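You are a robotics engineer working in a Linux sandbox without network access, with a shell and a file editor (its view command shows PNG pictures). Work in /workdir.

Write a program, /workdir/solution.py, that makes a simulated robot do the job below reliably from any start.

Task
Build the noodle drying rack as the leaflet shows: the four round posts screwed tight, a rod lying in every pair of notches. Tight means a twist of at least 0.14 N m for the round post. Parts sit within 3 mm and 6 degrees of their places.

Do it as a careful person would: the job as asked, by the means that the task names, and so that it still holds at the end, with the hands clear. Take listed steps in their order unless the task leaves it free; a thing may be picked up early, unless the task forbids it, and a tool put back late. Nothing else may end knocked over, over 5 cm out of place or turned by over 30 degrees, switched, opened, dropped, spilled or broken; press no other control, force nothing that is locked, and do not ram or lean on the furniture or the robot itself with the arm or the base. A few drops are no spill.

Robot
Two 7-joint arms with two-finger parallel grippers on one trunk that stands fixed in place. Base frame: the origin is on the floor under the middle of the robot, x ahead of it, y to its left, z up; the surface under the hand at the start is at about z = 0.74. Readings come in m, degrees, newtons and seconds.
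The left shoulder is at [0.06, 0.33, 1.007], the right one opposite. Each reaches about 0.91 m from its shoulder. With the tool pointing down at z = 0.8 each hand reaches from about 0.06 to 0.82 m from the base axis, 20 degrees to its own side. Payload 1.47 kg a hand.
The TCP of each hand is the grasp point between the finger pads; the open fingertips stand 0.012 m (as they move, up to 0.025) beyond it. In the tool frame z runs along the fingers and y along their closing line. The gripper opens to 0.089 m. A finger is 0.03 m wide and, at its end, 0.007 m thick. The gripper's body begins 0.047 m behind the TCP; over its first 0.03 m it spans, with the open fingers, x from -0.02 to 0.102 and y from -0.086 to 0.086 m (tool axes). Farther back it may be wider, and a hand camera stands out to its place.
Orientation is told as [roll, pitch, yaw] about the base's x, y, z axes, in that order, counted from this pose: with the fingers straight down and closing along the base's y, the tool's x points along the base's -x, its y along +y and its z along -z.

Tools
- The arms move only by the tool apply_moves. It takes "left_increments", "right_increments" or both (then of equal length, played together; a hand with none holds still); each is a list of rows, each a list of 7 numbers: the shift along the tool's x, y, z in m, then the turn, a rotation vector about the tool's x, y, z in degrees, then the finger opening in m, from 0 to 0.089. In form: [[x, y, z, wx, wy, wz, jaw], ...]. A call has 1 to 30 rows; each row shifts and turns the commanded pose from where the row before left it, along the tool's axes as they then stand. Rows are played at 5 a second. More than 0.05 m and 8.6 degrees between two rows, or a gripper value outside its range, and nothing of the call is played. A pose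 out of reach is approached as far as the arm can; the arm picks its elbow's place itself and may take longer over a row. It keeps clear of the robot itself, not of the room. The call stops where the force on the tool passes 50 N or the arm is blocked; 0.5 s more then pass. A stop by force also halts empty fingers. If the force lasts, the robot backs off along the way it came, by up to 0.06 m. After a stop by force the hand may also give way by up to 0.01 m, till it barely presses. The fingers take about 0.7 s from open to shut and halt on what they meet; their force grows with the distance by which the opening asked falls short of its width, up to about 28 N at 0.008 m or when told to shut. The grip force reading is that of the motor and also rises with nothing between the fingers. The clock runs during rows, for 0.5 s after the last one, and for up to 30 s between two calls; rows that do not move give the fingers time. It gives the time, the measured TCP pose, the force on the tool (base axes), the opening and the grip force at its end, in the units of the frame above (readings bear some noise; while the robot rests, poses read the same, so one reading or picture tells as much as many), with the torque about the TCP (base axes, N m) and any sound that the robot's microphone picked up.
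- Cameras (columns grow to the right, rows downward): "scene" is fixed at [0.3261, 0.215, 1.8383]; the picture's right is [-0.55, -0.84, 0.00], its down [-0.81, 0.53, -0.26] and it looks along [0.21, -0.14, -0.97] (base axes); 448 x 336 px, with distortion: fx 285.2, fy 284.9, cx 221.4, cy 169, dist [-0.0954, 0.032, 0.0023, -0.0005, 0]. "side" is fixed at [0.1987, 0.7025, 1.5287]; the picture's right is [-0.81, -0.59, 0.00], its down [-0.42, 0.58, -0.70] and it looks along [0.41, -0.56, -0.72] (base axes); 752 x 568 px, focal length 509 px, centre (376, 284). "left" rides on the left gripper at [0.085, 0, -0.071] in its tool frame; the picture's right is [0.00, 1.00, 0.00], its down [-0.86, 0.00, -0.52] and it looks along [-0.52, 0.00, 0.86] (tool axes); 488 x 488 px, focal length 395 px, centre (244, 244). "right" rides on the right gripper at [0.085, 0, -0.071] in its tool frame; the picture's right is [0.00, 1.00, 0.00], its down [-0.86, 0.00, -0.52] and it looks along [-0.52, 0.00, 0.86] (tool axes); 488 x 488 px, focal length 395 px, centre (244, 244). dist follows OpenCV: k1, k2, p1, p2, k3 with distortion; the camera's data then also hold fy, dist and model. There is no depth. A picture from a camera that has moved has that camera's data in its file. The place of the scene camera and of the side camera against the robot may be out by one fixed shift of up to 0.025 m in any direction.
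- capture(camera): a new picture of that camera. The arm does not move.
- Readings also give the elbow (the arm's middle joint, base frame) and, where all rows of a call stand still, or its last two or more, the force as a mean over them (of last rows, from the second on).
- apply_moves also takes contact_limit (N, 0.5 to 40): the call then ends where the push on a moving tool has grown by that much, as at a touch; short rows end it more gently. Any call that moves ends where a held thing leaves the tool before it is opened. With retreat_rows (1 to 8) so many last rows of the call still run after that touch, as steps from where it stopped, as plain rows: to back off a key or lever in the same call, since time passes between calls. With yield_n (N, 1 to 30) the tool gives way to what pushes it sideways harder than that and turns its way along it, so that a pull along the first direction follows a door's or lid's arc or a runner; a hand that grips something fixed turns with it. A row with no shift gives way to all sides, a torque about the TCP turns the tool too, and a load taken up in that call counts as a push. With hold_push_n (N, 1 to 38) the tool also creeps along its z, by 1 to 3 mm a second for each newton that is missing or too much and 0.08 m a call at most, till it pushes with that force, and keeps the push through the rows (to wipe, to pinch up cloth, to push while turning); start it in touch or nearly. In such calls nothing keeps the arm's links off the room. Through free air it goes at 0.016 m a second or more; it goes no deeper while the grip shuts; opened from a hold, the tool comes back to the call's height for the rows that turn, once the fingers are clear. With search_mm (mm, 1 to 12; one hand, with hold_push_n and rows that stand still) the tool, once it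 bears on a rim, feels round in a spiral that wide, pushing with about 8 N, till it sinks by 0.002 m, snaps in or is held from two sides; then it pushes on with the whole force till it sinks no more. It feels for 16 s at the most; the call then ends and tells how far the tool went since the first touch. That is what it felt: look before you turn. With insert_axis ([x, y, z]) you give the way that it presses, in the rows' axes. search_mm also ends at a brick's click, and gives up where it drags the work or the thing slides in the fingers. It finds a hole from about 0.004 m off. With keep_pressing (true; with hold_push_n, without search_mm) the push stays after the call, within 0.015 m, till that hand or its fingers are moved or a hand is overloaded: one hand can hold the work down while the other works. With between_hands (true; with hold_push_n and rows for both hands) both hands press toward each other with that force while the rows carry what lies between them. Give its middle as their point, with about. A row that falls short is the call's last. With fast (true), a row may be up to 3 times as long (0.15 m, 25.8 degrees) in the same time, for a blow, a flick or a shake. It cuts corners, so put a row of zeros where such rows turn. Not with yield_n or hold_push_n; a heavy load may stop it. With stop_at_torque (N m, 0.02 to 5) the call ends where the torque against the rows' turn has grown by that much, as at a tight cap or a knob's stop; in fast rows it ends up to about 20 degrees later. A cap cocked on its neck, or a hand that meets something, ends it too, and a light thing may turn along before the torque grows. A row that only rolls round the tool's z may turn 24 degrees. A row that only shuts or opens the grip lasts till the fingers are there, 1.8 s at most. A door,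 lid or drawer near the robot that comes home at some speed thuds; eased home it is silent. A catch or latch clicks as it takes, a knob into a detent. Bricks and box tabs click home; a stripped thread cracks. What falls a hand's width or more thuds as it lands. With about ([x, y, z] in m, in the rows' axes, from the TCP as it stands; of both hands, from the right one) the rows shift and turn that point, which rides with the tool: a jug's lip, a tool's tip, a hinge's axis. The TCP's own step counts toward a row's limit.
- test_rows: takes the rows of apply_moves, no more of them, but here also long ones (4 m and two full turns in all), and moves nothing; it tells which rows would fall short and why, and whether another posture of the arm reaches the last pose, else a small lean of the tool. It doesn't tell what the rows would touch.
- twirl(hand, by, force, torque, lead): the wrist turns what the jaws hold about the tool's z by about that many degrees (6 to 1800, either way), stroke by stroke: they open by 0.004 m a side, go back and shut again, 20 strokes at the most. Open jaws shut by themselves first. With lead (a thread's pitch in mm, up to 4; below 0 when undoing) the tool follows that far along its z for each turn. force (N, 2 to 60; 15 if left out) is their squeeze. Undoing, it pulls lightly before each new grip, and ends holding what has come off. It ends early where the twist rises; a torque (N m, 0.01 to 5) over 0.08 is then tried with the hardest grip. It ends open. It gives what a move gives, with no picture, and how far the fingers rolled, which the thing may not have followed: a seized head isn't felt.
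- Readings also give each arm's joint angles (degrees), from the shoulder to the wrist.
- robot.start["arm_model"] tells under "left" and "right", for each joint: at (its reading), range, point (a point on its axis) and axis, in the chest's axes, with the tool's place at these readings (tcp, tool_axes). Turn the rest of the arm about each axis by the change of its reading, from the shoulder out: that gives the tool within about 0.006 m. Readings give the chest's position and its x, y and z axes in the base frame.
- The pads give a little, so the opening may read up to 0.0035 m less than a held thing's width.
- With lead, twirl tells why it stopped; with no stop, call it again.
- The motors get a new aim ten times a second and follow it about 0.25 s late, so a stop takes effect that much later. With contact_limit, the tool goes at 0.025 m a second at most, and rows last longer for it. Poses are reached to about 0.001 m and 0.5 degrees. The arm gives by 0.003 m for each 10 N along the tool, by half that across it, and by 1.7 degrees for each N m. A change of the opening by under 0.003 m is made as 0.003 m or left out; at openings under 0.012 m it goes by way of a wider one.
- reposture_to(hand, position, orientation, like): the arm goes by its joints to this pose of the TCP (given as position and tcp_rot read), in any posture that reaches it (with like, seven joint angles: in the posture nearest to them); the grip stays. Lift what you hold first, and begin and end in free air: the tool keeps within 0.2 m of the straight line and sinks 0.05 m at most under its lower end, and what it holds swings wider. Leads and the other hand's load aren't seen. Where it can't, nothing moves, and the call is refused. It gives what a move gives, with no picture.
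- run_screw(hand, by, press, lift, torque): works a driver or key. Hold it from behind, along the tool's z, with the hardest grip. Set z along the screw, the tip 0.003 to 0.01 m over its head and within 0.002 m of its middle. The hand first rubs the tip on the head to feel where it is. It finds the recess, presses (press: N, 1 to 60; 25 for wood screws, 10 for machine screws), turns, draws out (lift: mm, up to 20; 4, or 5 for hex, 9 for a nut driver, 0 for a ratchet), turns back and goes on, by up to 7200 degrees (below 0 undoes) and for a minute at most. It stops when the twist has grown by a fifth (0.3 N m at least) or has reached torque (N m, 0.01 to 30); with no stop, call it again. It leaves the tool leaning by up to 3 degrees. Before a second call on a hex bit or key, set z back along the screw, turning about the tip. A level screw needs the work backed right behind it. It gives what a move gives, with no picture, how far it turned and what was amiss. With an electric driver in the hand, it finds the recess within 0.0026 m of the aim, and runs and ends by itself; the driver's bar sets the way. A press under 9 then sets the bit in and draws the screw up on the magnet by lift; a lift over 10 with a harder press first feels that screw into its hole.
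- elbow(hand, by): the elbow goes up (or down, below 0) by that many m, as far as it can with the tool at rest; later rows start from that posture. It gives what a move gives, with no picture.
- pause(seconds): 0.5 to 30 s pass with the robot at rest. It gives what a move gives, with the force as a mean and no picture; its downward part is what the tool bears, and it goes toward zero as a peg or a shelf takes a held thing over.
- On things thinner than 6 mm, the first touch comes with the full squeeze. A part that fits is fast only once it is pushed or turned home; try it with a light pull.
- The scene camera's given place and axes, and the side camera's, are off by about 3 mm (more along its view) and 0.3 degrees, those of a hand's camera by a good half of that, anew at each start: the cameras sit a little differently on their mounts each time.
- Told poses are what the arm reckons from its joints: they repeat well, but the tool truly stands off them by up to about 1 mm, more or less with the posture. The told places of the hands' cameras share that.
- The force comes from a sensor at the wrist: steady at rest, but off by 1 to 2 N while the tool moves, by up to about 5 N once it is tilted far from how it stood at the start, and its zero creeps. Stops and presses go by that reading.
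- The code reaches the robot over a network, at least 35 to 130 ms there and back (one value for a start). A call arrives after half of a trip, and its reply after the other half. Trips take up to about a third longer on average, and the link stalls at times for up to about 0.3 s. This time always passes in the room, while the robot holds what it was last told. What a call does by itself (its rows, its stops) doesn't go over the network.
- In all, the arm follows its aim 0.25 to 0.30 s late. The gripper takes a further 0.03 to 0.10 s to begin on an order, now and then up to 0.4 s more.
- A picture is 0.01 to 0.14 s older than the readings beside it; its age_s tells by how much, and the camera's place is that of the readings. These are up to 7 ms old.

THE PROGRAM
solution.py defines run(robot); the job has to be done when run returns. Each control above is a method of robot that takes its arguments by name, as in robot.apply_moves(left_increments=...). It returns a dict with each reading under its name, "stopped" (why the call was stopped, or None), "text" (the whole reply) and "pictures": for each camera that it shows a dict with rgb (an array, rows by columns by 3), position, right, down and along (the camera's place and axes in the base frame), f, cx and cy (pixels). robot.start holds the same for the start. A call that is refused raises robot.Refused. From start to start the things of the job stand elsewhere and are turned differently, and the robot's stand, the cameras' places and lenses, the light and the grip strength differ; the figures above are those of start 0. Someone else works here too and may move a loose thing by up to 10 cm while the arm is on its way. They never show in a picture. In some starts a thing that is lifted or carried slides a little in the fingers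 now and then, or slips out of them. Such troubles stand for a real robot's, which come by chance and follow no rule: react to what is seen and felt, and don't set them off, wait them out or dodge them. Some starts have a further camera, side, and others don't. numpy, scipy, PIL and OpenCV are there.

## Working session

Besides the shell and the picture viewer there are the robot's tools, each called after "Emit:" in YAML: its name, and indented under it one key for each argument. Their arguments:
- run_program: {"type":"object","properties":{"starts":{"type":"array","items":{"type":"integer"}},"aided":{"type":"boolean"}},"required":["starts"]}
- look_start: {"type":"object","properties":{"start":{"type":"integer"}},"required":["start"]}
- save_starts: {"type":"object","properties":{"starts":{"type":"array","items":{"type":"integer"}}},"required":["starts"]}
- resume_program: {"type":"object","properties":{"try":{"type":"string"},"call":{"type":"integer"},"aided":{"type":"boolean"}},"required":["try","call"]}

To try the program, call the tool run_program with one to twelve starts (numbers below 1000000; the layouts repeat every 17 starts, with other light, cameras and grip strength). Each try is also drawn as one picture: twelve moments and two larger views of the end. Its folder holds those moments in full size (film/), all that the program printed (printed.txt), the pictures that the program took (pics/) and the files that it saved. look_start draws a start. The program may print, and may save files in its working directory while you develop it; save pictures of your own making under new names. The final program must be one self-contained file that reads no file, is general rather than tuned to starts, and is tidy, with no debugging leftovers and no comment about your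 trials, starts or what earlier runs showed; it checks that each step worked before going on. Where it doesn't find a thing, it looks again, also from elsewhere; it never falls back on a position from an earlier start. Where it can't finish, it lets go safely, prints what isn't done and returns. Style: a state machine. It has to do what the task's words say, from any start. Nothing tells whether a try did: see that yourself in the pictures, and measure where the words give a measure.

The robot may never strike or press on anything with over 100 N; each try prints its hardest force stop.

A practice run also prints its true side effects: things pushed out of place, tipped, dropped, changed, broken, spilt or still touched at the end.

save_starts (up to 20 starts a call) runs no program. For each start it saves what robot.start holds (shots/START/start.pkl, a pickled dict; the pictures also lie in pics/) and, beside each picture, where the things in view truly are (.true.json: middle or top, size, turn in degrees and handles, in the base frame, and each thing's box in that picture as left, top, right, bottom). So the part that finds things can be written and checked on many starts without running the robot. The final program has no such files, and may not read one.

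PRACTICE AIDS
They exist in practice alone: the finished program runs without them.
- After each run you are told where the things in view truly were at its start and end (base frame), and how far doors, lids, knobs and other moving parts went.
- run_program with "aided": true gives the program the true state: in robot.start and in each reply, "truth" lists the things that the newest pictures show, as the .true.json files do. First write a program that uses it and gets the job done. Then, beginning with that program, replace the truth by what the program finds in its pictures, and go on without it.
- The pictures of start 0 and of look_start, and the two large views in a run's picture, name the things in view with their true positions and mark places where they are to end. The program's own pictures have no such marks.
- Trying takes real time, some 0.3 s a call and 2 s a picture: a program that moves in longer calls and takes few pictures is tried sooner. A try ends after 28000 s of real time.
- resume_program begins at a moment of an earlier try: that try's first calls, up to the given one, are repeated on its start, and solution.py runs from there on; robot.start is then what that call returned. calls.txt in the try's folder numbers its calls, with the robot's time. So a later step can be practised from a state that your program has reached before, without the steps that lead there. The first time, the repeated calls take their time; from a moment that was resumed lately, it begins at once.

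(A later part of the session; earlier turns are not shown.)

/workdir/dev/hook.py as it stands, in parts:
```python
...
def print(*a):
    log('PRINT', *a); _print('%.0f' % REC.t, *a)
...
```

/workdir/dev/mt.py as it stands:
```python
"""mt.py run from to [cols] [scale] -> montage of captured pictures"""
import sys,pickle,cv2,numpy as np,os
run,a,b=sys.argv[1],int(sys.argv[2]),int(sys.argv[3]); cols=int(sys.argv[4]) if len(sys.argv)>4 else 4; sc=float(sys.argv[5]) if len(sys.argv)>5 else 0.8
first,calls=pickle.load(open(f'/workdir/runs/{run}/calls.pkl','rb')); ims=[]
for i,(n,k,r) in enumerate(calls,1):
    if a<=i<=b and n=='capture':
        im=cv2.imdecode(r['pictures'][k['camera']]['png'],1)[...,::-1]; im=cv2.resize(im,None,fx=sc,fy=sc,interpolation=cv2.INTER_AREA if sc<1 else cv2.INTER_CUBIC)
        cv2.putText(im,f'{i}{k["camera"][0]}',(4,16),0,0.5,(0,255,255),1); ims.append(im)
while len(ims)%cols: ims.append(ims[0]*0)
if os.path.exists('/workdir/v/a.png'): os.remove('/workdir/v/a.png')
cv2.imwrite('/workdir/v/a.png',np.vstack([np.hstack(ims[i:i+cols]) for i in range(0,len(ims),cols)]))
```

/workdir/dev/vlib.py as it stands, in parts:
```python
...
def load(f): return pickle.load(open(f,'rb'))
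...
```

```bash
cd /workdir; cat src/d_arm.py src/c2_search.py
```

```text
# ---------------------------------------------------------------- the arms

SHOULDERS = {"left": np.array([0.06, 0.33, 1.007]), "right": np.array([0.06, -0.33, 1.007])}
CAMERA = np.array([0.085, 0.0, -0.071])
JAW_OPEN = 0.089
MAX_ROWS = 30
TOUCH = 4.0             # newtons
MAX_STRETCH = 0.638
MAX_WRIST_TURN = 125.0
WRIST, FOREARM_RADIUS = 0.247, 0.08        # the wrist lies this far behind the tool point


class Halted(Exception):
    """A move that should have gone through free air did not get there."""


class OutOfReach(Halted):
    """The arm's joints did not let it get there."""


class Arm:
    """One arm with its camera: moves along straight lines and keeps its latest readings."""

    def __init__(self, robot, name):
        self.robot, self.name = robot, name
        self.reading = robot.start
        self.jaw = min(self.read("width"), JAW_OPEN)
        self.side = 1 if name == "left" else -1
        self.shoulder = SHOULDERS[name]
        self.mount, self.balance = np.eye(4), np.ones(3)
        self.load = None        # the part in the fingers, with its pose in the tool frame
        self.aim = self.pose    # the commanded pose, from which the rows count

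    def read(self, key):
        return self.reading[f"{self.name}_{key}"]

    @property
    def pose(self):
        attitude = Rotation.from_euler("xyz", self.read("tcp_rot"), degrees=True).as_matrix()
        return pose(self.read("position"), attitude @ FINGERS_DOWN)

    def twist(self, centre):
        """The torque on the tool about the vertical through `centre`, as the sensor reads it."""
        return self.read("ft_torque")[2] + np.cross(self.pose[:3, 3] - centre, self.read("ft_force"))[2]

    def bearing(self, point):
        return heading(np.asarray(point) - self.shoulder)

    @staticmethod
    def wrist(tool):
        return tool[..., :3, 3] - WRIST * tool[..., :3, 2]

    def stretch(self, tool):
        """Distance from the shoulder to the wrist's joint when the tool stands at `tool`."""
        reach = self.wrist(tool) - self.shoulder
        ahead = np.sum(reach * tool[..., :3, 2], -1)
        return np.hypot(ahead, length(reach - ahead[..., None] * tool[..., :3, 2]) - 0.076)

    def wrist_turn(self, tool):
        """Roughly how far the last joint is from the middle of its range."""
        return wrapped(yaw_of(tool) - self.bearing(self.wrist(tool)) - 180.0)

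    def forearm_gap(self, tool, balls):
        """The smallest gap between the forearm, with the elbow on the low side, and any of the balls."""
        wrist = self.wrist(tool)
        back = self.shoulder + 0.6 * (MAX_STRETCH - self.stretch(tool)) * Z - wrist
        share = np.clip((balls[:, :3] - wrist) @ back / (back @ back), 0.0, 1.0)
        return np.min(length(wrist + share[:, None] * back - balls[:, :3]) - balls[:, 3], initial=1.0) - FOREARM_RADIUS

    def relaxed_joints(self):
        """Roughly the joint angles that give the present pose with the elbow straight up."""
        joints = np.array(self.read("joint angles"))
        joints[::2] = self.side * np.array([-self.bearing(self.wrist(self.pose)), 0.0, 0.0, self.wrist_turn(self.pose)])
        return joints

    @property
    def winding(self):
        """How far the shoulder's joints have drifted from the relaxed posture."""
        return np.abs(self.relaxed_joints() - self.read("joint angles"))[:3].max()

    def unwind(self):
        with contextlib.suppress(self.robot.Refused):
            self.reading = self.robot.reposture_to(hand=self.name, position=self.read("position"),
                                                   orientation=self.read("tcp_rot"), like=self.relaxed_joints().tolist())
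            self.aim = self.pose

    def effort(self, tool):
        """How awkward a tool pose is; infinite where the arm cannot take it."""
        stretch, wrist, lean = self.stretch(tool), np.abs(self.wrist_turn(tool)), length(lean_of(tool))
        cost = (np.maximum(stretch - 0.59, 0.0) / 0.03) ** 2 + (wrist / 90.0) ** 2 + (lean / 22.0) ** 2 + lean / 40.0
        return np.where((stretch < MAX_STRETCH) & (wrist < MAX_WRIST_TURN) & (lean < 62.0), cost, np.inf)

    def within_reach(self, tool):
        """The pose, drawn toward the shoulder as far as it takes to reach it."""
        for _ in range(60):
            if self.stretch(tool) < MAX_STRETCH:
                break
            tool = shifted(tool, -0.004 * toward(self.bearing(tool[:3, 3])))
        return tool

    def overhead(self, camera):
        """The tool pose that puts the camera at this point, looking nearly straight down."""
        outward = self.bearing(camera) / 2
        rotation = hand_rotation(180.0 + outward, 28.0 * toward(outward))
        return self.within_reach(pose(camera - rotation @ CAMERA, rotation))

    def path(self, goals, step, sweep):
        """Poses from here through `goals`; the hand turns the way its last joint allows."""
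        poses, start = [], self.aim
        wound = self.side * self.read("joint angles")[6]
        wound += wrapped(self.wrist_turn(start) - wound)
        for goal in goals:
            yaw, lean, shift = yaw_of(start), lean_of(start), goal[:3, 3] - start[:3, 3]
            spin, swing = wrapped(yaw_of(goal) - yaw), lean_of(goal) - lean
            if abs(spin) > 10.0 or length(shift) > 0.1:
                spin += 360.0 * round((self.wrist_turn(goal) - wound - spin) / 360.0)
            count = int(np.ceil(max(length(shift) / step, (abs(spin) + length(swing)) / sweep, 1.0)))
            poses += [pose(start[:3, 3] + share * shift, hand_rotation(yaw + share * spin, lean + share * swing))
                      for share in np.arange(1, count + 1) / count]
            start, wound = goal, wound + spin + wrapped(self.wrist_turn(goal) - wound - spin)
        return poses

    def rows(self, poses):
        """Increments through `poses`, rounded as the robot rounds them, and the pose that they lead to."""
        rows, aim = [], self.aim
        for goal in poses:
            change = inverse(aim) @ goal
            shift, spin = np.round(change[:3, 3], 4), np.round(rotation_vector(change[:3, :3]), 1)
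            rows.append([*shift.tolist(), *spin.tolist(), round(float(self.jaw), 4)])
            aim = aim @ pose(shift, turn(spin))
        return rows, aim

    def can_follow(self, goals):
        rows, _ = self.rows(self.path(goals, 0.5, 60.0))
        reply = self.robot.test_rows(**{f"{self.name}_increments": rows[:MAX_ROWS]})
        return f"{self.name} hand would fall short" not in reply

    def play(self, poses, **options):
        """Goes through `poses`, a row each; returns why it was stopped, or None."""
        for batch in np.array_split(poses, int(np.ceil(len(poses) / MAX_ROWS))):
            rows, aim = self.rows(batch)
            self.reading = self.robot.apply_moves(**{f"{self.name}_increments": rows}, **options)
            error = inverse(aim) @ self.pose
            on_course = length(error[:3, 3]) < 0.003
            cut_short = self.reading["stopped"] or f"{self.name} hand out of reach" in self.reading["text"]
            if cut_short or "hold_push_n" in options or not (on_course or options):
                trust = 1.0
            else:       # the readings scatter about the commanded pose, so they only slowly correct it
                trust = on_course * min(0.25 + 2.0 * length((aim - self.aim)[:3, 3]), 0.8)
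            self.aim = aim @ pose(trust * error[:3, 3], turn(rotation_vector(error[:3, :3]), trust))
            if self.reading["stopped"]:
                return self.reading["stopped"]
            if cut_short and (self.distance_to(poses[-1]) > 0.004 or length(rotation_vector(error[:3, :3])) > 3.0):
                raise OutOfReach("the arm fell short")
        return None

    def distance_to(self, tool):
        return length((tool - self.pose)[:3, 3])

    def follow(self, poses):
        """Goes through `poses` in free air."""
        stopped = self.play(poses)
        if not stopped and 0.004 < self.distance_to(poses[-1]) < 0.03:
            stopped = self.play(self.path(poses[-1:], 0.015, 5.0))
        if stopped or self.distance_to(poses[-1]) > 0.008:
            raise Halted(stopped or "the arm lags behind")

    def move(self, *goals, step=0.02):
        self.follow(self.path(goals, step, 7.5))

    def rise(self, by):
        with contextlib.suppress(OutOfReach):
            self.follow([self.within_reach(tool) for tool in self.path([shifted(self.aim, by * Z)], 0.012, 7.5)])

    def feel_through(self, *goals, force=TOUCH, step=0.004):
        """Goes slowly through `goals` or up to the first touch; tells whether it was stopped."""
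        return bool(self.play(self.path(goals, step, 2.0), contact_limit=force))

    def set_jaw(self, opening):
        self.jaw = opening
        self.play([self.aim])

    def snapshot(self):
        """A picture, and the things at the hand that stand in its way."""
        in_hand = [fingers(self.pose, self.read("width"))]
        if self.load:
            in_hand.append(Part(self.load.shape, self.pose @ self.load.pose))
        return self.robot.capture(camera=self.name)["pictures"][self.name], in_hand

    def view(self, snapshot=None):
        return View(*(snapshot or self.snapshot()), self.name, self.mount, self.balance)


# ---------------------------------------------------------------- searching the table

CELL = 0.002
FEATURES = ("upright", "wood", "red wood")
EDGE_HEADINGS = range(0, 180, 15)
LYING = np.array([[0.0, 0.0, 1.0], [0.0, -1.0, 0.0], [1.0, 0.0, 0.0]])     # z along the table, x up

# How a part can rest: its axes, the height of its origin over what carries it, and the headings to try.
Rest = namedtuple("Rest", "rotation height headings")
STANDING = {SQUARE_POST: Rest(np.eye(3), TENON, range(0, 90, 10)), ROUND_POST: Rest(np.eye(3), 0.0, [0])}
RESTS = {BASE: [Rest(np.eye(3), BASE_TOP - TABLE, np.arange(0, 180, 1.5))],
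         SQUARE_POST: [STANDING[SQUARE_POST], Rest(LYING, 0.011, range(0, 360, 4))],
         ROUND_POST: [STANDING[ROUND_POST], Rest(LYING, 0.011, range(0, 360, 4))],
         RAIL: [Rest(LYING, 0.0, range(0, 180, 3)), Rest(LYING @ turn(Z, 90), 0.011, range(0, 360, 3)),
                Rest(LYING @ turn(Z, 180), 0.025, range(0, 180, 3))],
         ROD: [Rest(LYING, 0.012, np.arange(0, 180, 1.5))]}


def leaning_rests(shape):
    """The ways in which a part can lie with one end propped up on something."""
    span = np.ptp(shape.balls[:, 2])
    lifts = np.arange(0.018, (0.8 if shape is ROD else 0.6) * span, 0.018)
    for rest, lift in itertools.product(RESTS[shape], [*lifts, *-lifts] if shape in STANDING else lifts):
        if rest is not STANDING.get(shape):
            rotation = turn(Y, np.degrees(np.arcsin(lift / span))) @ rest.rotation
            yield Rest(rotation, -np.min(shape.edges[:, 0] @ rotation[2]), np.arange(0, 360, rest.headings[1]))


def spread_out(items, count):
    return items[np.linspace(0, len(items) - 1, count).astype(int)]


def mean_at(maps, offsets):
    """For every cell, the mean of the maps' values (bytes) at their offsets from that cell, from 0 to 1."""
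    total = np.zeros(maps[0].shape, np.uint16)
    rows, columns = total.shape
    for values, (i, j) in zip(maps, np.rint(offsets[:, :2] / CELL).astype(int)):
        source = values[max(i, 0):rows + min(i, 0), max(j, 0):columns + min(j, 0)]
        total[max(-i, 0):rows - max(i, 0), max(-j, 0):columns - max(j, 0)] += source
    return total / np.float32(255 * len(maps))


class Survey:
    """Several views laid onto level planes, to look for resting parts where none of the `known` ones is."""

    grid = np.dstack(np.meshgrid(np.arange(0.24, 0.96, CELL), np.arange(-0.76, 0.76, CELL), indexing="ij"))

    def __init__(self, views, known=()):
        self.views = views
        self.unexplained = [1 - view.silhouette(known) for view in views]
        self.levels = {}

    def layers(self, height):
        """For each view: the cells it spans, its colours there and where they count."""
        points = np.dstack([self.grid, np.full(self.grid.shape[:2], height)])
        for view, unexplained in zip(self.views, self.unexplained):
            coarse = points[::4, ::4]
            valid = view.covers(view.project(coarse), 6)
            valid[valid] = view.unhidden(coarse[valid], view.in_hand, 0.003)
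            if valid.sum() > 20:
                cells = tuple(slice(4 * index.min(), 4 * index.max() + 1) for index in np.nonzero(valid))
                pixels = view.project(points[cells])
                valid = np.kron(valid, np.ones((4, 4), np.uint8))[cells]
                valid = cv2.erode(valid, np.ones((3, 3))) * view.covers(pixels) * sampled(unexplained, pixels)
                yield view, cells, sampled(cv2.GaussianBlur(view.colour, (0, 0), 0.8), pixels), valid

    def colours(self, height):
        total, count = np.zeros((*self.grid.shape[:2], 3)), np.zeros(self.grid.shape[:2])
        for _, cells, colour, valid in self.layers(height):
            total[cells] += colour * valid[..., None]
            count[cells] += valid
        return total / np.maximum(count, 1)[..., None]

    def evidence(self, level):
        """Maps of how well the views agree, at a height (cm), on each of the FEATURES and EDGE_HEADINGS."""
        if level not in self.levels:
            total, count = np.zeros((*self.grid.shape[:2], 5), np.float32), np.zeros(self.grid.shape[:2], np.float32)
            for view, cells, colour, valid in self.layers(level / 100):
                field = edge_field(colour) / (cv2.GaussianBlur(colour.mean(2), (0, 0), 2)[..., None] + 20) ** 2
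                field = unit(field) * saturated(length(field), 1.5 * FAINT_EDGE)[..., None]
                away = 2 * np.radians(heading(self.grid[cells] - view.pose[:2, 3]))
                upright = field[..., 0] * np.cos(away) - field[..., 1] * np.sin(away)
                total[cells] += np.dstack([upright, *material(colour), field]) * valid[..., None]
                count[cells] += valid
            total /= count[..., None] + 0.3
            maps = {feature: total[..., k] for k, feature in enumerate(FEATURES)}
            maps.update({angle: total[..., 3:] @ toward(-2 * angle)[:2].astype(np.float32) for angle in EDGE_HEADINGS})
            self.levels[level] = {kind: cv2.convertScaleAbs(cv2.GaussianBlur(np.maximum(values, 0.0), (0, 0), 0.7), alpha=255)
                                  for kind, values in maps.items()}
        return self.levels[level]

    def support(self, points, kinds, height):
        """For a part's origin over every cell, the mean evidence at its `points`."""
        maps = [self.evidence(round(100 * (height + point[2])))[kind] for point, kind in zip(points, kinds)]
        return mean_at(maps, points)

    def candidates(self, shape, rest, floor, count, area=True):
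        """The likeliest poses of `shape` resting in this way on something at height `floor`, in the cells of `area`."""
        above = rest.rotation.T @ (3.0 * Z + 0.001 * X)
        points, directions = shape.outline(above)
        keep = ~shape.hides(above, points, -0.0003) & (np.abs(directions @ rest.rotation[2]) < 0.8)
        points, directions = points[keep] @ rest.rotation.T, directions[keep] @ rest.rotation.T
        groups = [np.flatnonzero((np.abs(directions[:, 0]) > 0.7) == lengthwise) for lengthwise in (True, False)]
        chosen = np.concatenate([spread_out(group, size) for group, size in zip(groups, (40, 24))])
        corners = np.array(list(itertools.product((-0.011, 0.011), (-0.011, 0.011), np.arange(0.01, POST, 0.02))))
        inside = spread_out(shape.balls[shape.balls[:, 3] > 0.005, :3], 9) @ rest.rotation.T
        height = floor + rest.height
        best, best_heading = np.zeros((2, *self.grid.shape[:2]), np.float32)
        for angle in rest.headings:
            headings = 15 * (np.rint((heading(directions[chosen]) + angle) / 15).astype(int) % 12)
            total = self.support(points[chosen] @ turn(Z, angle).T, headings, height)
            if rest is STANDING[SQUARE_POST]:
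                total = 0.35 * total + self.support(corners @ turn(Z, angle).T, itertools.repeat("upright"), height)
            total *= self.support(inside @ turn(Z, angle).T, itertools.repeat(FEATURES[1 + (shape is RAIL)]), height)
            best_heading[total > best] = angle
            best = np.maximum(best, total)
        peaks = np.argwhere((best == cv2.dilate(best, np.ones((9, 9)))) & (best > 0.08) & area)
        peaks = peaks[np.argsort(-best[tuple(peaks.T)])[:count]]
        return [Part(shape, pose([*self.grid[i, j], height], turn(Z, best_heading[i, j]) @ rest.rotation))
                for i, j in peaks]


def from_one_camera(part, views):
    """The views of the camera that sees more of the part; the two arms never quite agree."""
    groups = [[view for view in views if view.camera == camera] for camera in ("left", "right")]
    return max(groups, key=lambda group: sum(view.covers(view.project(part.balls()[:, :3])).mean() for view in group))


def has_its_colour(part, score, views, others):
    """Whether the part's place shows the part's colour; the better its outline matched, the less of that is asked."""
    right = []
    for view in views:
        balls = part.balls()[part.shape.balls[:, 3] > 0.005]
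        points = balls[:, :3] + balls[:, 3:] * unit(view.pose[:3, 3] - balls[:, :3])
        points = points[view.covers(view.project(points))]
        points = points[view.unhidden(points, view.in_hand + others, 0.002)]
        if len(points):
            right.extend(material(sampled(view.colour, view.project(points)[None])[0])[part.shape is RAIL])
    return np.mean(right or [0]) > np.interp(score, (0.5, 0.65, 0.8), (0.6, 0.25, -0.05))


def lowest(part):
    return np.min(part.balls() @ (0, 0, 1, -1))


def overlap(a, b):
    """How deep two parts reach into each other (below zero: the gap between them)."""
    first, second = a.balls(), b.balls()
    depth = (first[:, 3:] + second[:, 3] - length(first[:, None, :3] - second[:, :3])).max()
    return depth - np.clip(depth, 0.0, 0.009) if {a.shape, b.shape} == {ROD, RAIL} else depth      # a rod fits between teeth
```

```bash
cd /workdir; cat dev/mc.py; cat dev/x1.py dev/x1_do.py dev/resume.py; ls runs/028_start14 runs/028_start14/*
```

```text
"""mc.py out first last [src] : random resting places of a dropped part; can the chooser get it into the rack?"""
import sys,io,contextlib
SRC=sys.argv[4] if len(sys.argv)>4 else 'src'
exec(open('/workdir/dev/slib.py').read().replace("exec(open('/workdir/dev/vlib.py').read())","exec(open('/workdir/dev/vlib.py').read().replace('/workdir/src/','/workdir/'+SRC+'/'))"))
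def pushed(s):
    f=f'/workdir/dev/pushed_{s}.pkl'; sc=scene_of(s); sc.ground.heights=cv2.dilate(sc.ground.heights,np.ones((3,3)))
    if not os.path.exists(f):
        for k in range(3):
            pu=next(pushes(sc,arms),None)
            if not pu: break
            sc.base.pose=pu.base
        pickle.dump(sc.base.pose,open(f,'wb'))
    sc.base.pose=load(f); return sc
def true_height(sc,pts):
    h=cv2.erode(sc.ground.heights,np.ones((3,3)))[Ground.cells(pts)]
    return np.maximum(h,BASE_TOP*(outside_base(sc.base.pose,pts)<0))
def settle(sc,shape,xy,yaw,roll,floor=None):
    best=None
    for pitch in np.arange(-24,25,1.0):
        R=turn(Z,yaw)@turn(Y,pitch)@LYING@turn(Z,roll); c=shape.balls[:,:3].mean(0)
        pts=(np.vstack([shape.edges[:,0]]+[[[r*np.cos(a),r*np.sin(a),z] for a in np.arange(0,6.28,0.52) for r,z,_,_ in shape.flanks]]*bool(shape.flanks))-c)@R.T+[*xy,0]
        z=np.max((true_height(sc,pts) if floor is None else floor)-pts[:,2])
        if best is None or z<best[0]: best=(z,pose(np.array([*xy,z])-R@c,R))
    return Part(shape,best[1])
def case(seed):
    rng=np.random.default_rng(seed); s=[1,2,4,5,7,9,10,14,15,16][seed%10]; sc=pushed(s)
    shape=[ROUND_POST,SQUARE_POST,RAIL,ROD][rng.choice(4,p=[.42,.16,.26,.16])]
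    order=[]
    for step in range(2,8):
        sl=[x for x in sc.slots if x.step==step]
        order+=sorted(sl,key=lambda x:-length(sc.target(x)[:3,3]-sc.supplier(arms,x.shape).shoulder))
    slot=rng.choice([x for x in order if x.shape is shape])
    for x in order:
        cand=[p for p in sc.loose if p.shape is x.shape]
        p=min(cand,key=lambda p:outside_base(sc.base.pose,p.balls()[:,:3]).min()-(x.shape is RAIL and rail_roll(p.pose)<60))
        sc.loose.remove(p)
        if x is slot: break
        x.fill(Part(x.shape,sc.target(x))); x.tight=True
    src,dst=p.middle[:2],sc.target(slot)[:2,3]
    for _ in range(300):
        xy=src+rng.uniform(0,1)*(dst-src)+rng.normal(size=2)*(0.05 if shape is ROUND_POST else 0.025)
        yaw=rng.uniform(0,360) if shape in STANDING else heading(p.pose[:3,2])+rng.normal()*30
        roll=90*rng.integers(4)*(shape is RAIL); kind='free'; floor=None
        if rng.random()<{ROUND_POST:.35,SQUARE_POST:.15,RAIL:.2,ROD:.1}[shape]:
            loc=carried(inverse(sc.base.pose),[*xy,0])[:2]; k=np.argmax(np.abs(loc)-BASE_HALF); loc[k]=np.sign(loc[k])*(BASE_HALF[k]+(0.0095 if shape is ROD else 0.0135)+rng.exponential(0.003))
            if abs(loc[1-k])>BASE_HALF[1-k]+0.02: continue
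            xy=carried(sc.base.pose,[*loc,0])[:2]; yaw=heading(sc.base.pose[:3,1-k])+180*rng.integers(2); kind='wall'
        elif slot.step>=5 and np.all(np.abs(carried(inverse(sc.base.pose),[*xy,0])[:2])<(0.11,0.05)) and rng.random()<0.6:
            floor=BASE_TOP+0.123; kind='on rods'
        if xy[0]<sc.ground.edge+0.03: continue
        q=settle(sc,shape,xy,yaw,roll,floor)
        if q.middle[2]>(floor or BASE_TOP)+0.016: continue
        ob=np.vstack([sc.holders]+[o.balls() for o in sc.others(sc.base)]); b=q.balls()
        pen=(b[:,3:]+ob[:,3]-length(b[:,None,:3]-ob[:,:3])).max()
        if pen>0.002 and shape is ROD and pen<0.02:
            for dz in np.arange(0.002,0.022,0.002):
                if (b[:,3:]+ob[:,3]-length(b[:,None,:3]+dz*Z-ob[:,:3])).max()<0.001: q.pose=shifted(q.pose,dz*Z); pen=0; kind='on top'; break
        if pen<=0.002: break
    sc.loose.append(q)
    return sc,q,slot,kind
def play(sc,q,verbose=False):
    b=Builder.__new__(Builder); b.arms=list(arms); b.scene=sc; b.halts=0; log=[]
    b.use=lambda arm:(b.arms.reverse() if arm is not b.arm else None)
    for a in arms: a.can_follow=lambda g:True
    while True:
        b.inspected=9
        with contextlib.redirect_stdout(io.StringIO()): st=b.choose()
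        if st is State.TIGHTEN: b.slot.tight=True; continue
        if st is not State.APPROACH: return False,log
        p=b.plan; pick=p.part.pose@inverse(p.grip)
        if verbose: print(b.slot.step,b.purpose.name,p.arm.name,p.part.shape.name,np.round(p.part.middle,3),'->',np.round(Part(p.part.shape,p.goal).middle,3),'lean %.0f'%length(lean_of(pick)),flush=True)
        if p.part is q or b.purpose is not State.CARRY: log.append(b.purpose.name[:3].lower() if p.part is not q else b.purpose.name[:3])
        sc.forget(p.part)
        if sc.shut_in is p.part: sc.shut_in=None
        if b.purpose in (State.CARRY,State.ADJUST):
            p.part.pose=p.goal; b.slot.fill(p.part)
            if p.part is q: return True,log
        else:
            p.part.pose=come_to_rest(p.part.shape,p.goal) if b.purpose is State.PUT_DOWN else p.goal; sc.loose.append(p.part)
if __name__=='__main__':
    if sys.argv[1]=='-':
        sc,q,slot,kind=case(int(sys.argv[2])); plot(sc); print(slot,kind,q.middle,q.pose[:3,2],q.pose[:3,0]); print(play(sc,q,True))
    else:
        out=open(sys.argv[1],'a')
        for seed in (eval(sys.argv[2]) if sys.argv[3]=='-' else range(int(sys.argv[2]),int(sys.argv[3]))):
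            sc,q,slot,kind=case(seed); t=time.time(); loc=carried(inverse(sc.base.pose),q.middle); m=q.middle-sc.base.middle; z=q.middle[2]; yaw=heading(q.pose[:3,2]); roll=rail_roll(q.pose)
            ok,log=play(sc,q)
            print(seed,'OK  ' if ok else 'FAIL',q.shape.name,'step',slot.step,kind,'rel %.3f %.3f z %.3f yaw %.0f'%(m[0],m[1],z,yaw),'roll %.0f'%roll*(q.shape is RAIL),' '.join(log),'%.0fs'%(time.time()-t),file=out,flush=True)

def start(self):
    restore(self, '027_start14_687', False); sc = self.scene
    part = Part(ROUND_POST, np.eye(4)); R = turn(Z, 5.8) @ LYING
    part.pose = pose(np.array([0.6263, -0.1325, 0.751]) - R @ part.middle, R); sc.loose.append(part)
    self.use([a for a in self.arms if a.name == 'right'][0]); arm = self.arm; arm.jaw = 0.0
    axis = part.pose[:3, 2]; out = -np.cross(Z, axis)
    def press(lean, forward, way, force, spin=0, along=0.0, lead=0.0):
        R = hand_rotation(heading(-out) + spin, -lean * out + forward * axis)
        centre = carried(part.pose, (0, 0, 0.047)) + along * axis
        tool = pose(centre - (0.011 + finger_tip(0.0)) * R[:, 2] + lead * R[:, 0], R)
        print('clear', access(sc, arm, tool, 0.0, sc.obstacles(part)), strain(arm, tool))
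        self.travel(shifted(tool, HOVER * Z)); self.follow_with_eye(part, 0.003)
        centre = carried(part.pose, (0, 0, 0.047)) + along * axis
        tool = pose(centre - (0.011 + finger_tip(0.0)) * R[:, 2] + lead * R[:, 0], R)
        arm.move(shifted(tool, 0.02 * Z)); arm.feel_through(shifted(tool, -0.004 * Z), force=3.0, step=0.001); arm.view()
        print('touch', arm.pose[:3, 3] - tool[:3, 3], arm.read('ft_force'))
        for k in range(3):
            arm.play(arm.path([shifted(arm.aim, way / 3)], 0.002, 2.0), hold_push_n=force); arm.view()
            print('  ', arm.pose[:3, 3] - tool[:3, 3], arm.read('ft_force'), arm.reading['text'][-200:].replace('\n', ' '))
        arm.rise(HOVER); arm.view(); before = part.middle
        part.pose = shifted(part.pose, way / 2); views = [arm.view()]
        print('moved', sc.locate(part, views, 0.012, 2.0), part.middle - before)
    exec(open('/workdir/dev/x1_do.py').read())
    raise KeyboardInterrupt
Builder.start = start
press(26, 0, 0.03 * axis, 6)
press(26, 0, 0.045 * out, 6)

# ==== DEV: go on from a saved scene
SH = {s.name: s for s in (BASE, SQUARE_POST, ROUND_POST, RAIL, ROD)}
def restore(b, name, stocked=True):
    t = pickle.load(open(f'/workdir/dev/ts_{name}.pkl', 'rb')); d = pickle.load(open(f'/workdir/dev/sc_{name}.pkl', 'rb')) if stocked else t
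    sc = b.scene; sc.base = Part(BASE, d['base']); sc.loose = [Part(SH[n], p) for n, p in d['loose']]; sc.holders = d['holders']
    sc.ground = Ground.__new__(Ground); sc.ground.__dict__ = d['ground']
    for s, (p, tight) in zip(sc.slots, d['slots']):
        if p: s.part = Part(SH[p[0]], p[1]); s.tight = tight
    for _, _, _, camera, mount, balance in t['views']:
        for arm in b.arms:
            if arm.name == camera: arm.mount, arm.balance = mount, balance
    if b.arm.name != camera: b.arms.reverse()
    b.shifts, b.surveys, b.inspected = 4, 1, 9
runs/028_start14/calls.pkl
runs/028_start14/calls.txt
runs/028_start14/film.png
runs/028_start14/log.txt
runs/028_start14/printed.txt
runs/028_start14/solution.py

runs/028_start14:
calls.pkl
calls.txt
film
film.png
log.txt
pics
printed.txt
solution.py

runs/028_start14/film:
00_0s.png
01_39s.png
02_78s.png
03_150s.png
04_215s.png
05_305s.png
06_427s.png
07_614s.png
08_853s.png
09_1006s.png
10_1177s.png
11_1349s.png

runs/028_start14/pics:
743_left.json
743_left.png
748_right.json
748_right.png
751_right.json
751_right.png
753_right.json
753_right.png
755_right.json
755_right.png
757_right.json
757_right.png
759_right.json
759_right.png
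760_right.json
760_right.png
762_right.json
762_right.png
765_right.json
765_right.png
767_right.json
767_right.png
769_right.json
769_right.png
771_right.json
771_right.png
774_right.json
774_right.png
775_right.json
775_right.png
```

```bash
cd /workdir; python dev/mt.py 028_start14 748 775 5 0.6; cat runs/028_start14/printed.txt | cut -c1-250; (nohup python dev/mc.py /tmp/mc_new.txt 0 300 > /tmp/mc_new.err 2>&1 &) ; grep -c FAIL /tmp/mc_old.txt; grep FAIL /tmp/mc_old.txt
```

```text
1311 clear 0.0028629129992216217 3.081089774199314
1323 touch [ 0.0004  0.0007 -0.0035] [-0.1, 0.4, 1.1]
1325    [ 0.01    0.0025 -0.0046] [-2.9, -1.9, 5.5] .282, -0.3451, 1.2042] right joints allow a turn about the tool's z of: [110.0, -300.0] chest position: [-0.0003, 0.0001, 1.0071] chest axes: [[1.0, 0.0, 0.0001], [0.0, 1.0, 0.0], [-0.0001, 0.0, 1.0
1327    [ 0.0201  0.0032 -0.0048] [-3.1, -1.8, 6.3] 2878, -0.3429, 1.1979] right joints allow a turn about the tool's z of: [110.0, -300.0] chest position: [-0.0004, 0.0001, 1.0071] chest axes: [[1.0, 0.0, 0.0002], [0.0, 1.0, 0.0], [-0.0002, 0.0, 1.0
1329    [ 0.0299  0.0042 -0.0049] [-1.7, -1.2, 4.0] .294, -0.3422, 1.1911] right joints allow a turn about the tool's z of: [110.0, -300.0] chest position: [-0.0003, 0.0001, 1.0071] chest axes: [[1.0, 0.0, 0.0001], [0.0, 1.0, 0.0], [-0.0001, 0.0, 1.0
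1331 moved 0.8454463436391552 [0.0141 0.0006 0.0004]
1331 clear 0.004887608302142531 3.077862726832852
1339 touch [ 0.0001  0.0003 -0.0036] [-0.3, 0.6, 1.1]
1341    [ 0.0015 -0.0106 -0.0095] [-0.9, 0.0, 5.2] 0.2859, -0.345, 1.201] right joints allow a turn about the tool's z of: [110.0, -300.0] chest position: [-0.0003, 0.0001, 1.0071] chest axes: [[1.0, 0.0, 0.0001], [0.0, 1.0, 0.0], [-0.0001, 0.0, 1.0]
1344    [ 0.0021 -0.0149 -0.0107] [-1.9, 9.1, 10.8] -0.348, 1.1989] right joints allow a turn about the tool's z of: [110.0, -300.0] chest position: [-0.0004, 0.0003, 1.0071] chest axes: [[1.0, 0.0, 0.0002], [0.0, 1.0, -0.0002], [-0.0002, 0.0002, 1.0
1346    [ 0.0035 -0.0262 -0.0108] [-3.0, 10.8, 13.4] -0.3519, 1.199] right joints allow a turn about the tool's z of: [110.0, -300.0] chest position: [-0.0005, 0.0004, 1.0071] chest axes: [[1.0, 0.0, 0.0003], [0.0, 1.0, -0.0003], [-0.0003, 0.0003, 1.
1349 moved 0.723437168755204 [ 0.0009 -0.0059  0.0003]
sim 1349s real 46s cpu 2s calls 31 surveys 1 halts 0 shifts 4 twists []
61
7 FAIL rail step 6 wall rel 0.005 -0.167 z 0.762 yaw 2 roll 180 SHO put 4s
8 FAIL round post step 5 wall rel 0.126 -0.016 z 0.751 yaw 90   12s
11 FAIL round post step 5 wall rel -0.035 -0.121 z 0.751 yaw 174   2s
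27 FAIL rail step 3 wall rel -0.010 -0.164 z 0.756 yaw -178 roll 90 SHO 19s
30 FAIL round post step 5 wall rel 0.149 -0.148 z 0.751 yaw 171   3s
31 FAIL rod step 4 wall rel 0.004 0.120 z 0.751 yaw 174   37s
36 FAIL round post step 5 free rel 0.092 -0.078 z 0.777 yaw -176   23s
40 FAIL rail step 3 free rel 0.136 -0.059 z 0.780 yaw -31 roll 180 put 29s
44 FAIL round post step 5 wall rel 0.107 -0.156 z 0.751 yaw -174   4s
50 FAIL rail step 6 wall rel 0.039 -0.132 z 0.751 yaw 171 roll 90 put 3s
57 FAIL rail step 6 free rel 0.033 -0.164 z 0.774 yaw 11 roll 90 SHO 3s
59 FAIL rail step 6 wall rel 0.011 -0.130 z 0.751 yaw -177 roll 90  3s
65 FAIL round post step 5 wall rel 0.144 -0.097 z 0.751 yaw -105   4s
67 FAIL round post step 5 wall rel 0.126 -0.026 z 0.751 yaw 92   4s
68 FAIL square post step 2 wall rel 0.124 0.009 z 0.751 yaw -90   1s
71 FAIL round post step 5 free rel 0.118 -0.131 z 0.772 yaw 16   3s
75 FAIL round post step 5 free rel 0.161 -0.013 z 0.771 yaw -89   5s
85 FAIL round post step 5 wall rel -0.012 -0.130 z 0.751 yaw 165   1s
88 FAIL round post step 5 wall rel 0.018 -0.164 z 0.758 yaw -180  SHO 9s
90 FAIL round post step 5 free rel 0.166 -0.111 z 0.751 yaw 45   12s
96 FAIL rail step 6 wall rel -0.042 -0.177 z 0.761 yaw -175 roll 177  1s
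97 FAIL rail step 3 wall rel -0.015 -0.164 z 0.756 yaw -178 roll 90 SHO put 19s
110 FAIL rod step 7 wall rel 0.026 0.118 z 0.749 yaw -9   13s
116 FAIL round post step 5 wall rel 0.128 -0.158 z 0.751 yaw 5   4s
124 FAIL rail step 6 wall rel -0.013 -0.166 z 0.758 yaw -174 roll 90  0s
135 FAIL square post step 2 wall rel 0.069 -0.147 z 0.751 yaw -15   0s
139 FAIL round post step 5 wall rel -0.008 -0.127 z 0.751 yaw 3   2s
146 FAIL rail step 3 wall rel -0.015 -0.167 z 0.751 yaw 5 roll 90 SHO 16s
155 FAIL round post step 5 wall rel 0.047 -0.147 z 0.751 yaw 165   1s
165 FAIL square post step 2 wall rel -0.089 -0.109 z 0.751 yaw 165   0s
170 FAIL rail step 6 wall rel 0.162 -0.039 z 0.751 yaw -99 roll 90 put 2s
175 FAIL square post step 2 free rel 0.172 -0.134 z 0.755 yaw 113   2s
185 FAIL round post step 5 wall rel 0.073 -0.149 z 0.751 yaw 165   1s
187 FAIL round post step 5 free rel 0.005 -0.144 z 0.777 yaw -152   15s
195 FAIL round post step 5 wall rel 0.151 -0.079 z 0.751 yaw 75   9s
214 FAIL round post step 5 free rel 0.112 -0.070 z 0.777 yaw 171   24s
215 FAIL rod step 4 wall rel 0.036 0.119 z 0.749 yaw 165   29s
220 FAIL rod step 7 free rel -0.005 0.032 z 0.774 yaw 6   166s
224 FAIL square post step 2 free rel 0.139 -0.106 z 0.751 yaw 86   1s
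225 FAIL rail step 6 free rel 0.098 -0.036 z 0.777 yaw 15 roll 90  5s
227 FAIL square post step 2 free rel 0.142 -0.184 z 0.759 yaw 171  put put put put put put put put put put 13s
228 FAIL rail step 6 free rel 0.011 -0.065 z 0.777 yaw 45 roll 90  20s
235 FAIL square post step 2 wall rel 0.036 -0.137 z 0.751 yaw -15   1s
236 FAIL rail step 6 wall rel 0.067 -0.166 z 0.751 yaw 5 roll 90  1s
237 FAIL square post step 2 wall rel 0.129 -0.113 z 0.751 yaw -88   3s
239 FAIL round post step 5 free rel 0.141 -0.005 z 0.777 yaw 90   12s
241 FAIL round post step 5 wall rel 0.163 -0.040 z 0.751 yaw 84   10s
242 FAIL round post step 5 free rel 0.152 -0.005 z 0.776 yaw -62   14s
250 FAIL round post step 5 wall rel 0.050 -0.137 z 0.751 yaw 171   5s
256 FAIL rail step 6 free rel -0.026 0.115 z 0.777 yaw -39 roll 90 put 4s
259 FAIL rail step 3 wall rel 0.098 -0.123 z 0.754 yaw 3 roll 180 SHO SHO 15s
265 FAIL round post step 5 wall rel 0.073 -0.151 z 0.751 yaw -15   3s
266 FAIL round post step 5 wall rel 0.121 0.073 z 0.751 yaw 95   9s
269 FAIL round post step 5 wall rel 0.075 -0.125 z 0.751 yaw -177   5s
277 FAIL square post step 2 wall rel 0.102 -0.162 z 0.751 yaw 2   1s
285 FAIL round post step 5 wall rel 0.075 -0.151 z 0.751 yaw -15   5s
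291 FAIL round post step 5 wall rel 0.160 -0.047 z 0.751 yaw -96   5s
293 FAIL rail step 6 wall rel 0.007 -0.171 z 0.756 yaw -5 roll 90 put SHO 2s
295 FAIL round post step 5 free rel 0.124 -0.061 z 0.777 yaw 115   7s
298 FAIL square post step 2 wall rel 0.065 -0.165 z 0.759 yaw -180   3s
299 FAIL rail step 3 wall rel -0.035 -0.126 z 0.751 yaw 3 roll 90 SHO 7sTraceback (most recent call last):
  File "/workdir/dev/mt.py", line 11, in <module>
    cv2.imwrite('/workdir/v/a.png',np.vstack([np.hstack(ims[i:i+cols]) for i in range(0,len(ims),cols)]))
                                   ~~~~~~~~~^^^^^^^^^^^^^^^^^^^^^^^^^^^^^^^^^^^^^^^^^^^^^^^^^^^^^^^^^^^^
    return _nx.concatenate(arrs, 0, dtype=dtype, casting=casting)
           ~~~~~~~~~~~~~~~^^^^^^^^^^^^^^^^^^^^^^^^^^^^^^^^^^^^^^^
ValueError: need at least one array to concatenate
```

View /workdir/v/a.png

```text
The path /workdir/v/a.png does not exist. Please provide a valid path.
```

```bash
cd /workdir; cat dev/mt.py; python - <<'E'
import cv2,glob,numpy as np
fs=sorted(glob.glob('runs/028_start14/pics/*_right.png'))[1:11]
ims=[cv2.resize(cv2.imread(f),(390,390)) for f in fs]
cv2.imwrite('v/a.png',np.vstack([np.hstack(ims[:5]),np.hstack(ims[5:10])]))
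E
```

```text
"""mt.py run from to [cols] [scale] -> montage of captured pictures"""
import sys,pickle,cv2,numpy as np,os
run,a,b=sys.argv[1],int(sys.argv[2]),int(sys.argv[3]); cols=int(sys.argv[4]) if len(sys.argv)>4 else 4; sc=float(sys.argv[5]) if len(sys.argv)>5 else 0.8
first,calls=pickle.load(open(f'/workdir/runs/{run}/calls.pkl','rb')); ims=[]
for i,(n,k,r) in enumerate(calls,1):
    if a<=i<=b and n=='capture':
        im=cv2.imdecode(r['pictures'][k['camera']]['png'],1)[...,::-1]; im=cv2.resize(im,None,fx=sc,fy=sc,interpolation=cv2.INTER_AREA if sc<1 else cv2.INTER_CUBIC)
        cv2.putText(im,f'{i}{k["camera"][0]}',(4,16),0,0.5,(0,255,255),1); ims.append(im)
while len(ims)%cols: ims.append(ims[0]*0)
if os.path.exists('/workdir/v/a.png'): os.remove('/workdir/v/a.png')
cv2.imwrite('/workdir/v/a.png',np.vstack([np.hstack(ims[i:i+cols]) for i in range(0,len(ims),cols)]))
```

View /workdir/v/a.png

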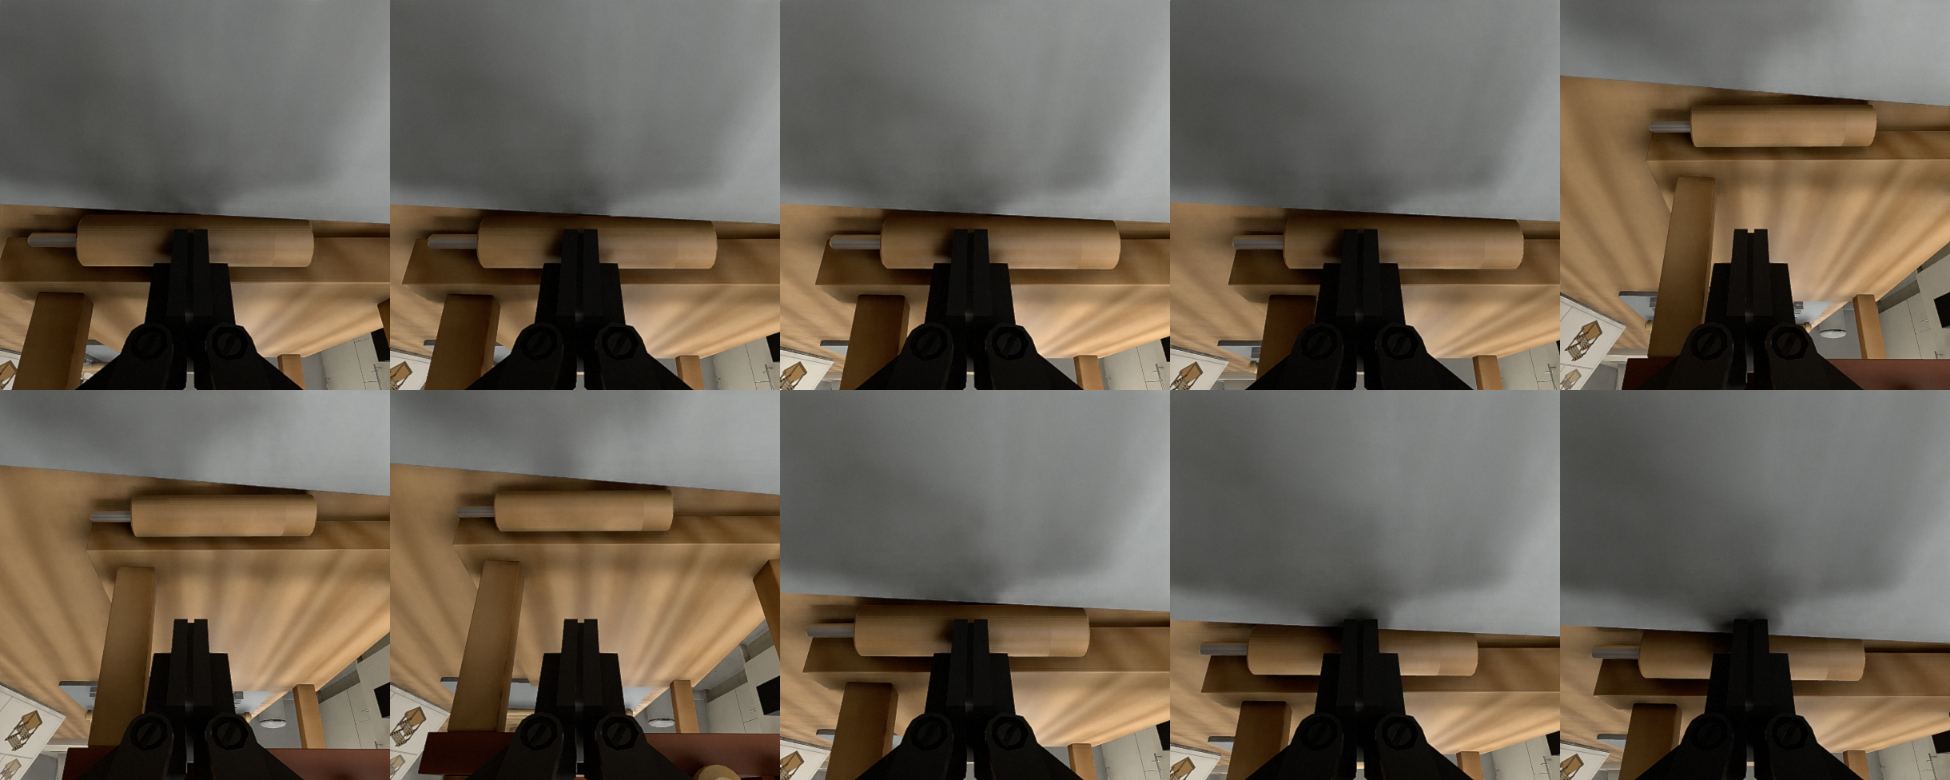

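```bash
cd /workdir; cat dev/slib.py | head -60; python - <<'E'
import pickle,numpy as np
t=pickle.load(open('dev/ts_027_start14_687.pkl','rb'))
print(t['base'].round(3))
for n,p in t['loose']: print(n,p[:3,3].round(3),p[:3,2].round(2),p[:3,0].round(2))
E
cat dev/hook.py | head -60
```

```text
exec(open('/workdir/dev/vlib.py').read())
SH={s.name:s for s in (BASE,SQUARE_POST,ROUND_POST,RAIL,ROD)}
class FakeRobot: start={'left_width':0.089,'right_width':0.089,'left_tcp_rot':[0,0,0],'right_tcp_rot':[0,0,0],'left_position':[.4,.1,1.1],'right_position':[.4,-.1,1.1]}
arms=[Arm(FakeRobot,'right'),Arm(FakeRobot,'left')]
def saved_scene(name):
    d=load(f'/workdir/dev/sc_{name}.pkl'); sc=Scene(); sc.base=Part(BASE,d['base']); sc.loose=[Part(SH[n],p) for n,p in d['loose']]; sc.holders=d['holders']
    sc.ground=Ground.__new__(Ground); sc.ground.__dict__=d['ground']
    for s,(p,t) in zip(sc.slots,d['slots']):
        if p: s.part=Part(SH[p[0]],p[1]); s.tight=t
    return sc
def scene_of(s):
    b,L,h,g=load('/workdir/dev/scenes.pkl')[s]; sc=Scene(); sc.base=Part(BASE,b); sc.loose=[Part(SH[n],p) for n,p in L]; sc.holders=h
    sc.ground=Ground.__new__(Ground); sc.ground.__dict__=g; return sc
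def plot(sc,f='v/a.png',extra=()):
    S=4; h=sc.ground.heights
    im=np.dstack([np.where(h>0.75,60,np.where(h>0.741,150,200))]*3).astype(np.uint8); im=cv2.resize(im,None,fx=2,fy=2,interpolation=cv2.INTER_NEAREST)
    px=lambda p:(int((p[1]+0.76)/0.001),int((p[0]-0.24)/0.001))
    cv2.polylines(im,[np.array([px(carried(sc.base.pose,(x*.15,y*.11,0))) for x,y in ((1,1),(1,-1),(-1,-1),(-1,1))])],True,(0,0,0))
    cv2.line(im,px((sc.ground.edge,-1)),px((sc.ground.edge,1)),(255,0,0))
    for b in sc.holders: cv2.circle(im,px(b),int(b[3]*1000),(255,255,0),1)
    for p in sc.others(sc.base)+list(extra):
        for b in p.balls(): cv2.circle(im,px(b),int(b[3]*1000),(0,0,255) if p in sc.loose else (0,160,0) if p in extra else (0,90,160),1)
    if os.path.exists(f): os.remove(f)
    cv2.imwrite(f,im[::-1,::-1])
def stock_case(name):
    d=load(f'/workdir/dev/ts_{name}.pkl'); sc=Scene(); sc.base=Part(BASE,d['base']); sc.loose=[Part(SH[n],p) for n,p in d['loose']]; sc.holders=d['holders']
    if d['ground']: sc.ground=Ground.__new__(Ground); sc.ground.__dict__=d['ground']
    for s,(p,t) in zip(sc.slots,d['slots']):
        if p: s.part=Part(SH[p[0]],p[1]); s.tight=t
    return sc,[View({**p,'rgb':cv2.imdecode(p['rgb'],1)},[fingers(t,w)],c,m,b) for p,t,w,c,m,b in d['views']]
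[[-0.106 -0.994 -0.     0.575]
 [ 0.994 -0.106  0.     0.025]
 [ 0.     0.     1.     0.766]
 [ 0.     0.     0.     1.   ]]
rail [ 0.557 -0.365  0.75 ] [ 1.   -0.01  0.  ] [-0.    0.01  1.  ]
rail [ 0.597 -0.31   0.749] [ 1. -0.  0.] [-0.    0.01  1.  ]
rod [0.641 0.38  0.763] [ 1.    0.05 -0.  ] [0. 0. 1.]
rod [0.639 0.412 0.763] [ 1.    0.05 -0.  ] [0. 0. 1.]
rod [0.637 0.444 0.763] [ 1.    0.05 -0.  ] [0. 0. 1.]
rod [0.636 0.476 0.763] [ 1.    0.05 -0.  ] [0. 0. 1.]
round post [ 0.739 -0.369  0.75 ] [-0.  0.  1.] [1. 0. 0.]


# ==== DEV HOOK
import pickle, time, traceback, sys
np.set_printoptions(precision=4, suppress=True, linewidth=200)
LOG = []
class Recorder:
    def __init__(s, robot):
        s.r = robot; s.start = robot.start; s.Refused = robot.Refused; s.calls = []; s.t = 0.0; s.truth = robot.start.get('truth')
        s.first = s.pack(robot.start); s.n = 0
    def pack(s, reply):
        out = {k: v for k, v in reply.items() if k not in ('pictures',)}
        out['pictures'] = {c: {**{k: v for k, v in p.items() if k != 'rgb'}, 'png': cv2.imencode('.png', p['rgb'])[1]} for c, p in (reply.get('pictures') or {}).items()}
        return out
    def __getattr__(s, name):
        def call(**kw):
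            s.n += 1
            try:
                reply = getattr(s.r, name)(**kw)
            except s.r.Refused as e:
                s.calls.append((name, kw, str(e))); log('REFUSED', name, e); raise
            s.calls.append((name, kw, s.pack(reply))); s.t = reply.get('time_s', s.t)
            if reply.get('truth'): s.truth = reply['truth']
            if name == 'apply_moves':
                h = 'left' if 'left_increments' in kw else 'right'
                extra = [l for l in reply['text'].split('\n') if not l.startswith(('left', 'right', 'chest', 'time_s', 'stopped', 'truth')) and l.strip()]
                opts = {k: v for k, v in kw.items() if 'increments' not in k}
                log('   ', h[0], len(kw[h + '_increments']), 'p', reply[h + '_position'], reply[h + '_tcp_rot'], 'F', reply[h + '_ft_force'], 'T', reply[h + '_ft_torque'], 'w', reply[h + '_width'], 'j', np.round(reply[h + '_joint angles'])[[0, 2, 6]].astype(int), opts or '', (reply['stopped'] or '')[:90], str(extra)[:300] if extra else '')
            elif name == 'test_rows' and any('short' in k for k in reply): log('    test_rows', reply['text'][:200])
            elif name == 'reposture_to': log('    reposture', kw['hand'], reply[kw['hand'] + '_position'], reply[kw['hand'] + '_tcp_rot'], reply[kw['hand'] + '_joint angles'], reply['stopped'] or '')
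            elif name == 'capture': log('    capture', kw['camera'])
            return reply
        return call
REC = None
def log(*a):
    LOG.append('%4d %7.1f ' % (REC.n, REC.t) + ' '.join(str(x) for x in a))
_print = print
def print(*a):
    log('PRINT', *a); _print('%.0f' % REC.t, *a)
_fit = fit
VERBOSE = [True]
def fit(parts, views, others, frame, spread, *a, **k):
    f = _fit(parts, views, others, frame, spread, *a, **k)
    if VERBOSE[0]:
        c = frame[:3, 3]
        log('      fit', parts[0].shape.name, len(parts), 'views', len(views), 'score %.2f' % f.score, f.seen, 'at', c, 'd', np.round((carried(f.motion, c) - c) * 1000, 1), np.round(rotation_vector(f.motion[:3, :3]), 1))
    return f
_find_loose = Scene.find_loose
def find_loose(self, views, shape, floors, rests, tries):
    VERBOSE[0] = False; t = time.process_time()
    r = _find_loose(self, views, shape, floors, rests, tries)
    log('      searched', shape.name, floors, '%.0fs' % (time.process_time() - t), sorted([round(s, 2) for s, _ in r], reverse=True)[:12])
    VERBOSE[0] = True
    return r
_admit = Scene.admit
def admit(self, matches, least):
    n = len(self.loose); _admit(self, matches, least)
    for p in self.loose[n:]:
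        log('      found', p.shape.name, p.middle, 'axis', p.pose[:3, 2], 'x', p.pose[:3, 0], '%.2f' % [s for s, q in matches if q is p][0])
Scene.admit = admit
```

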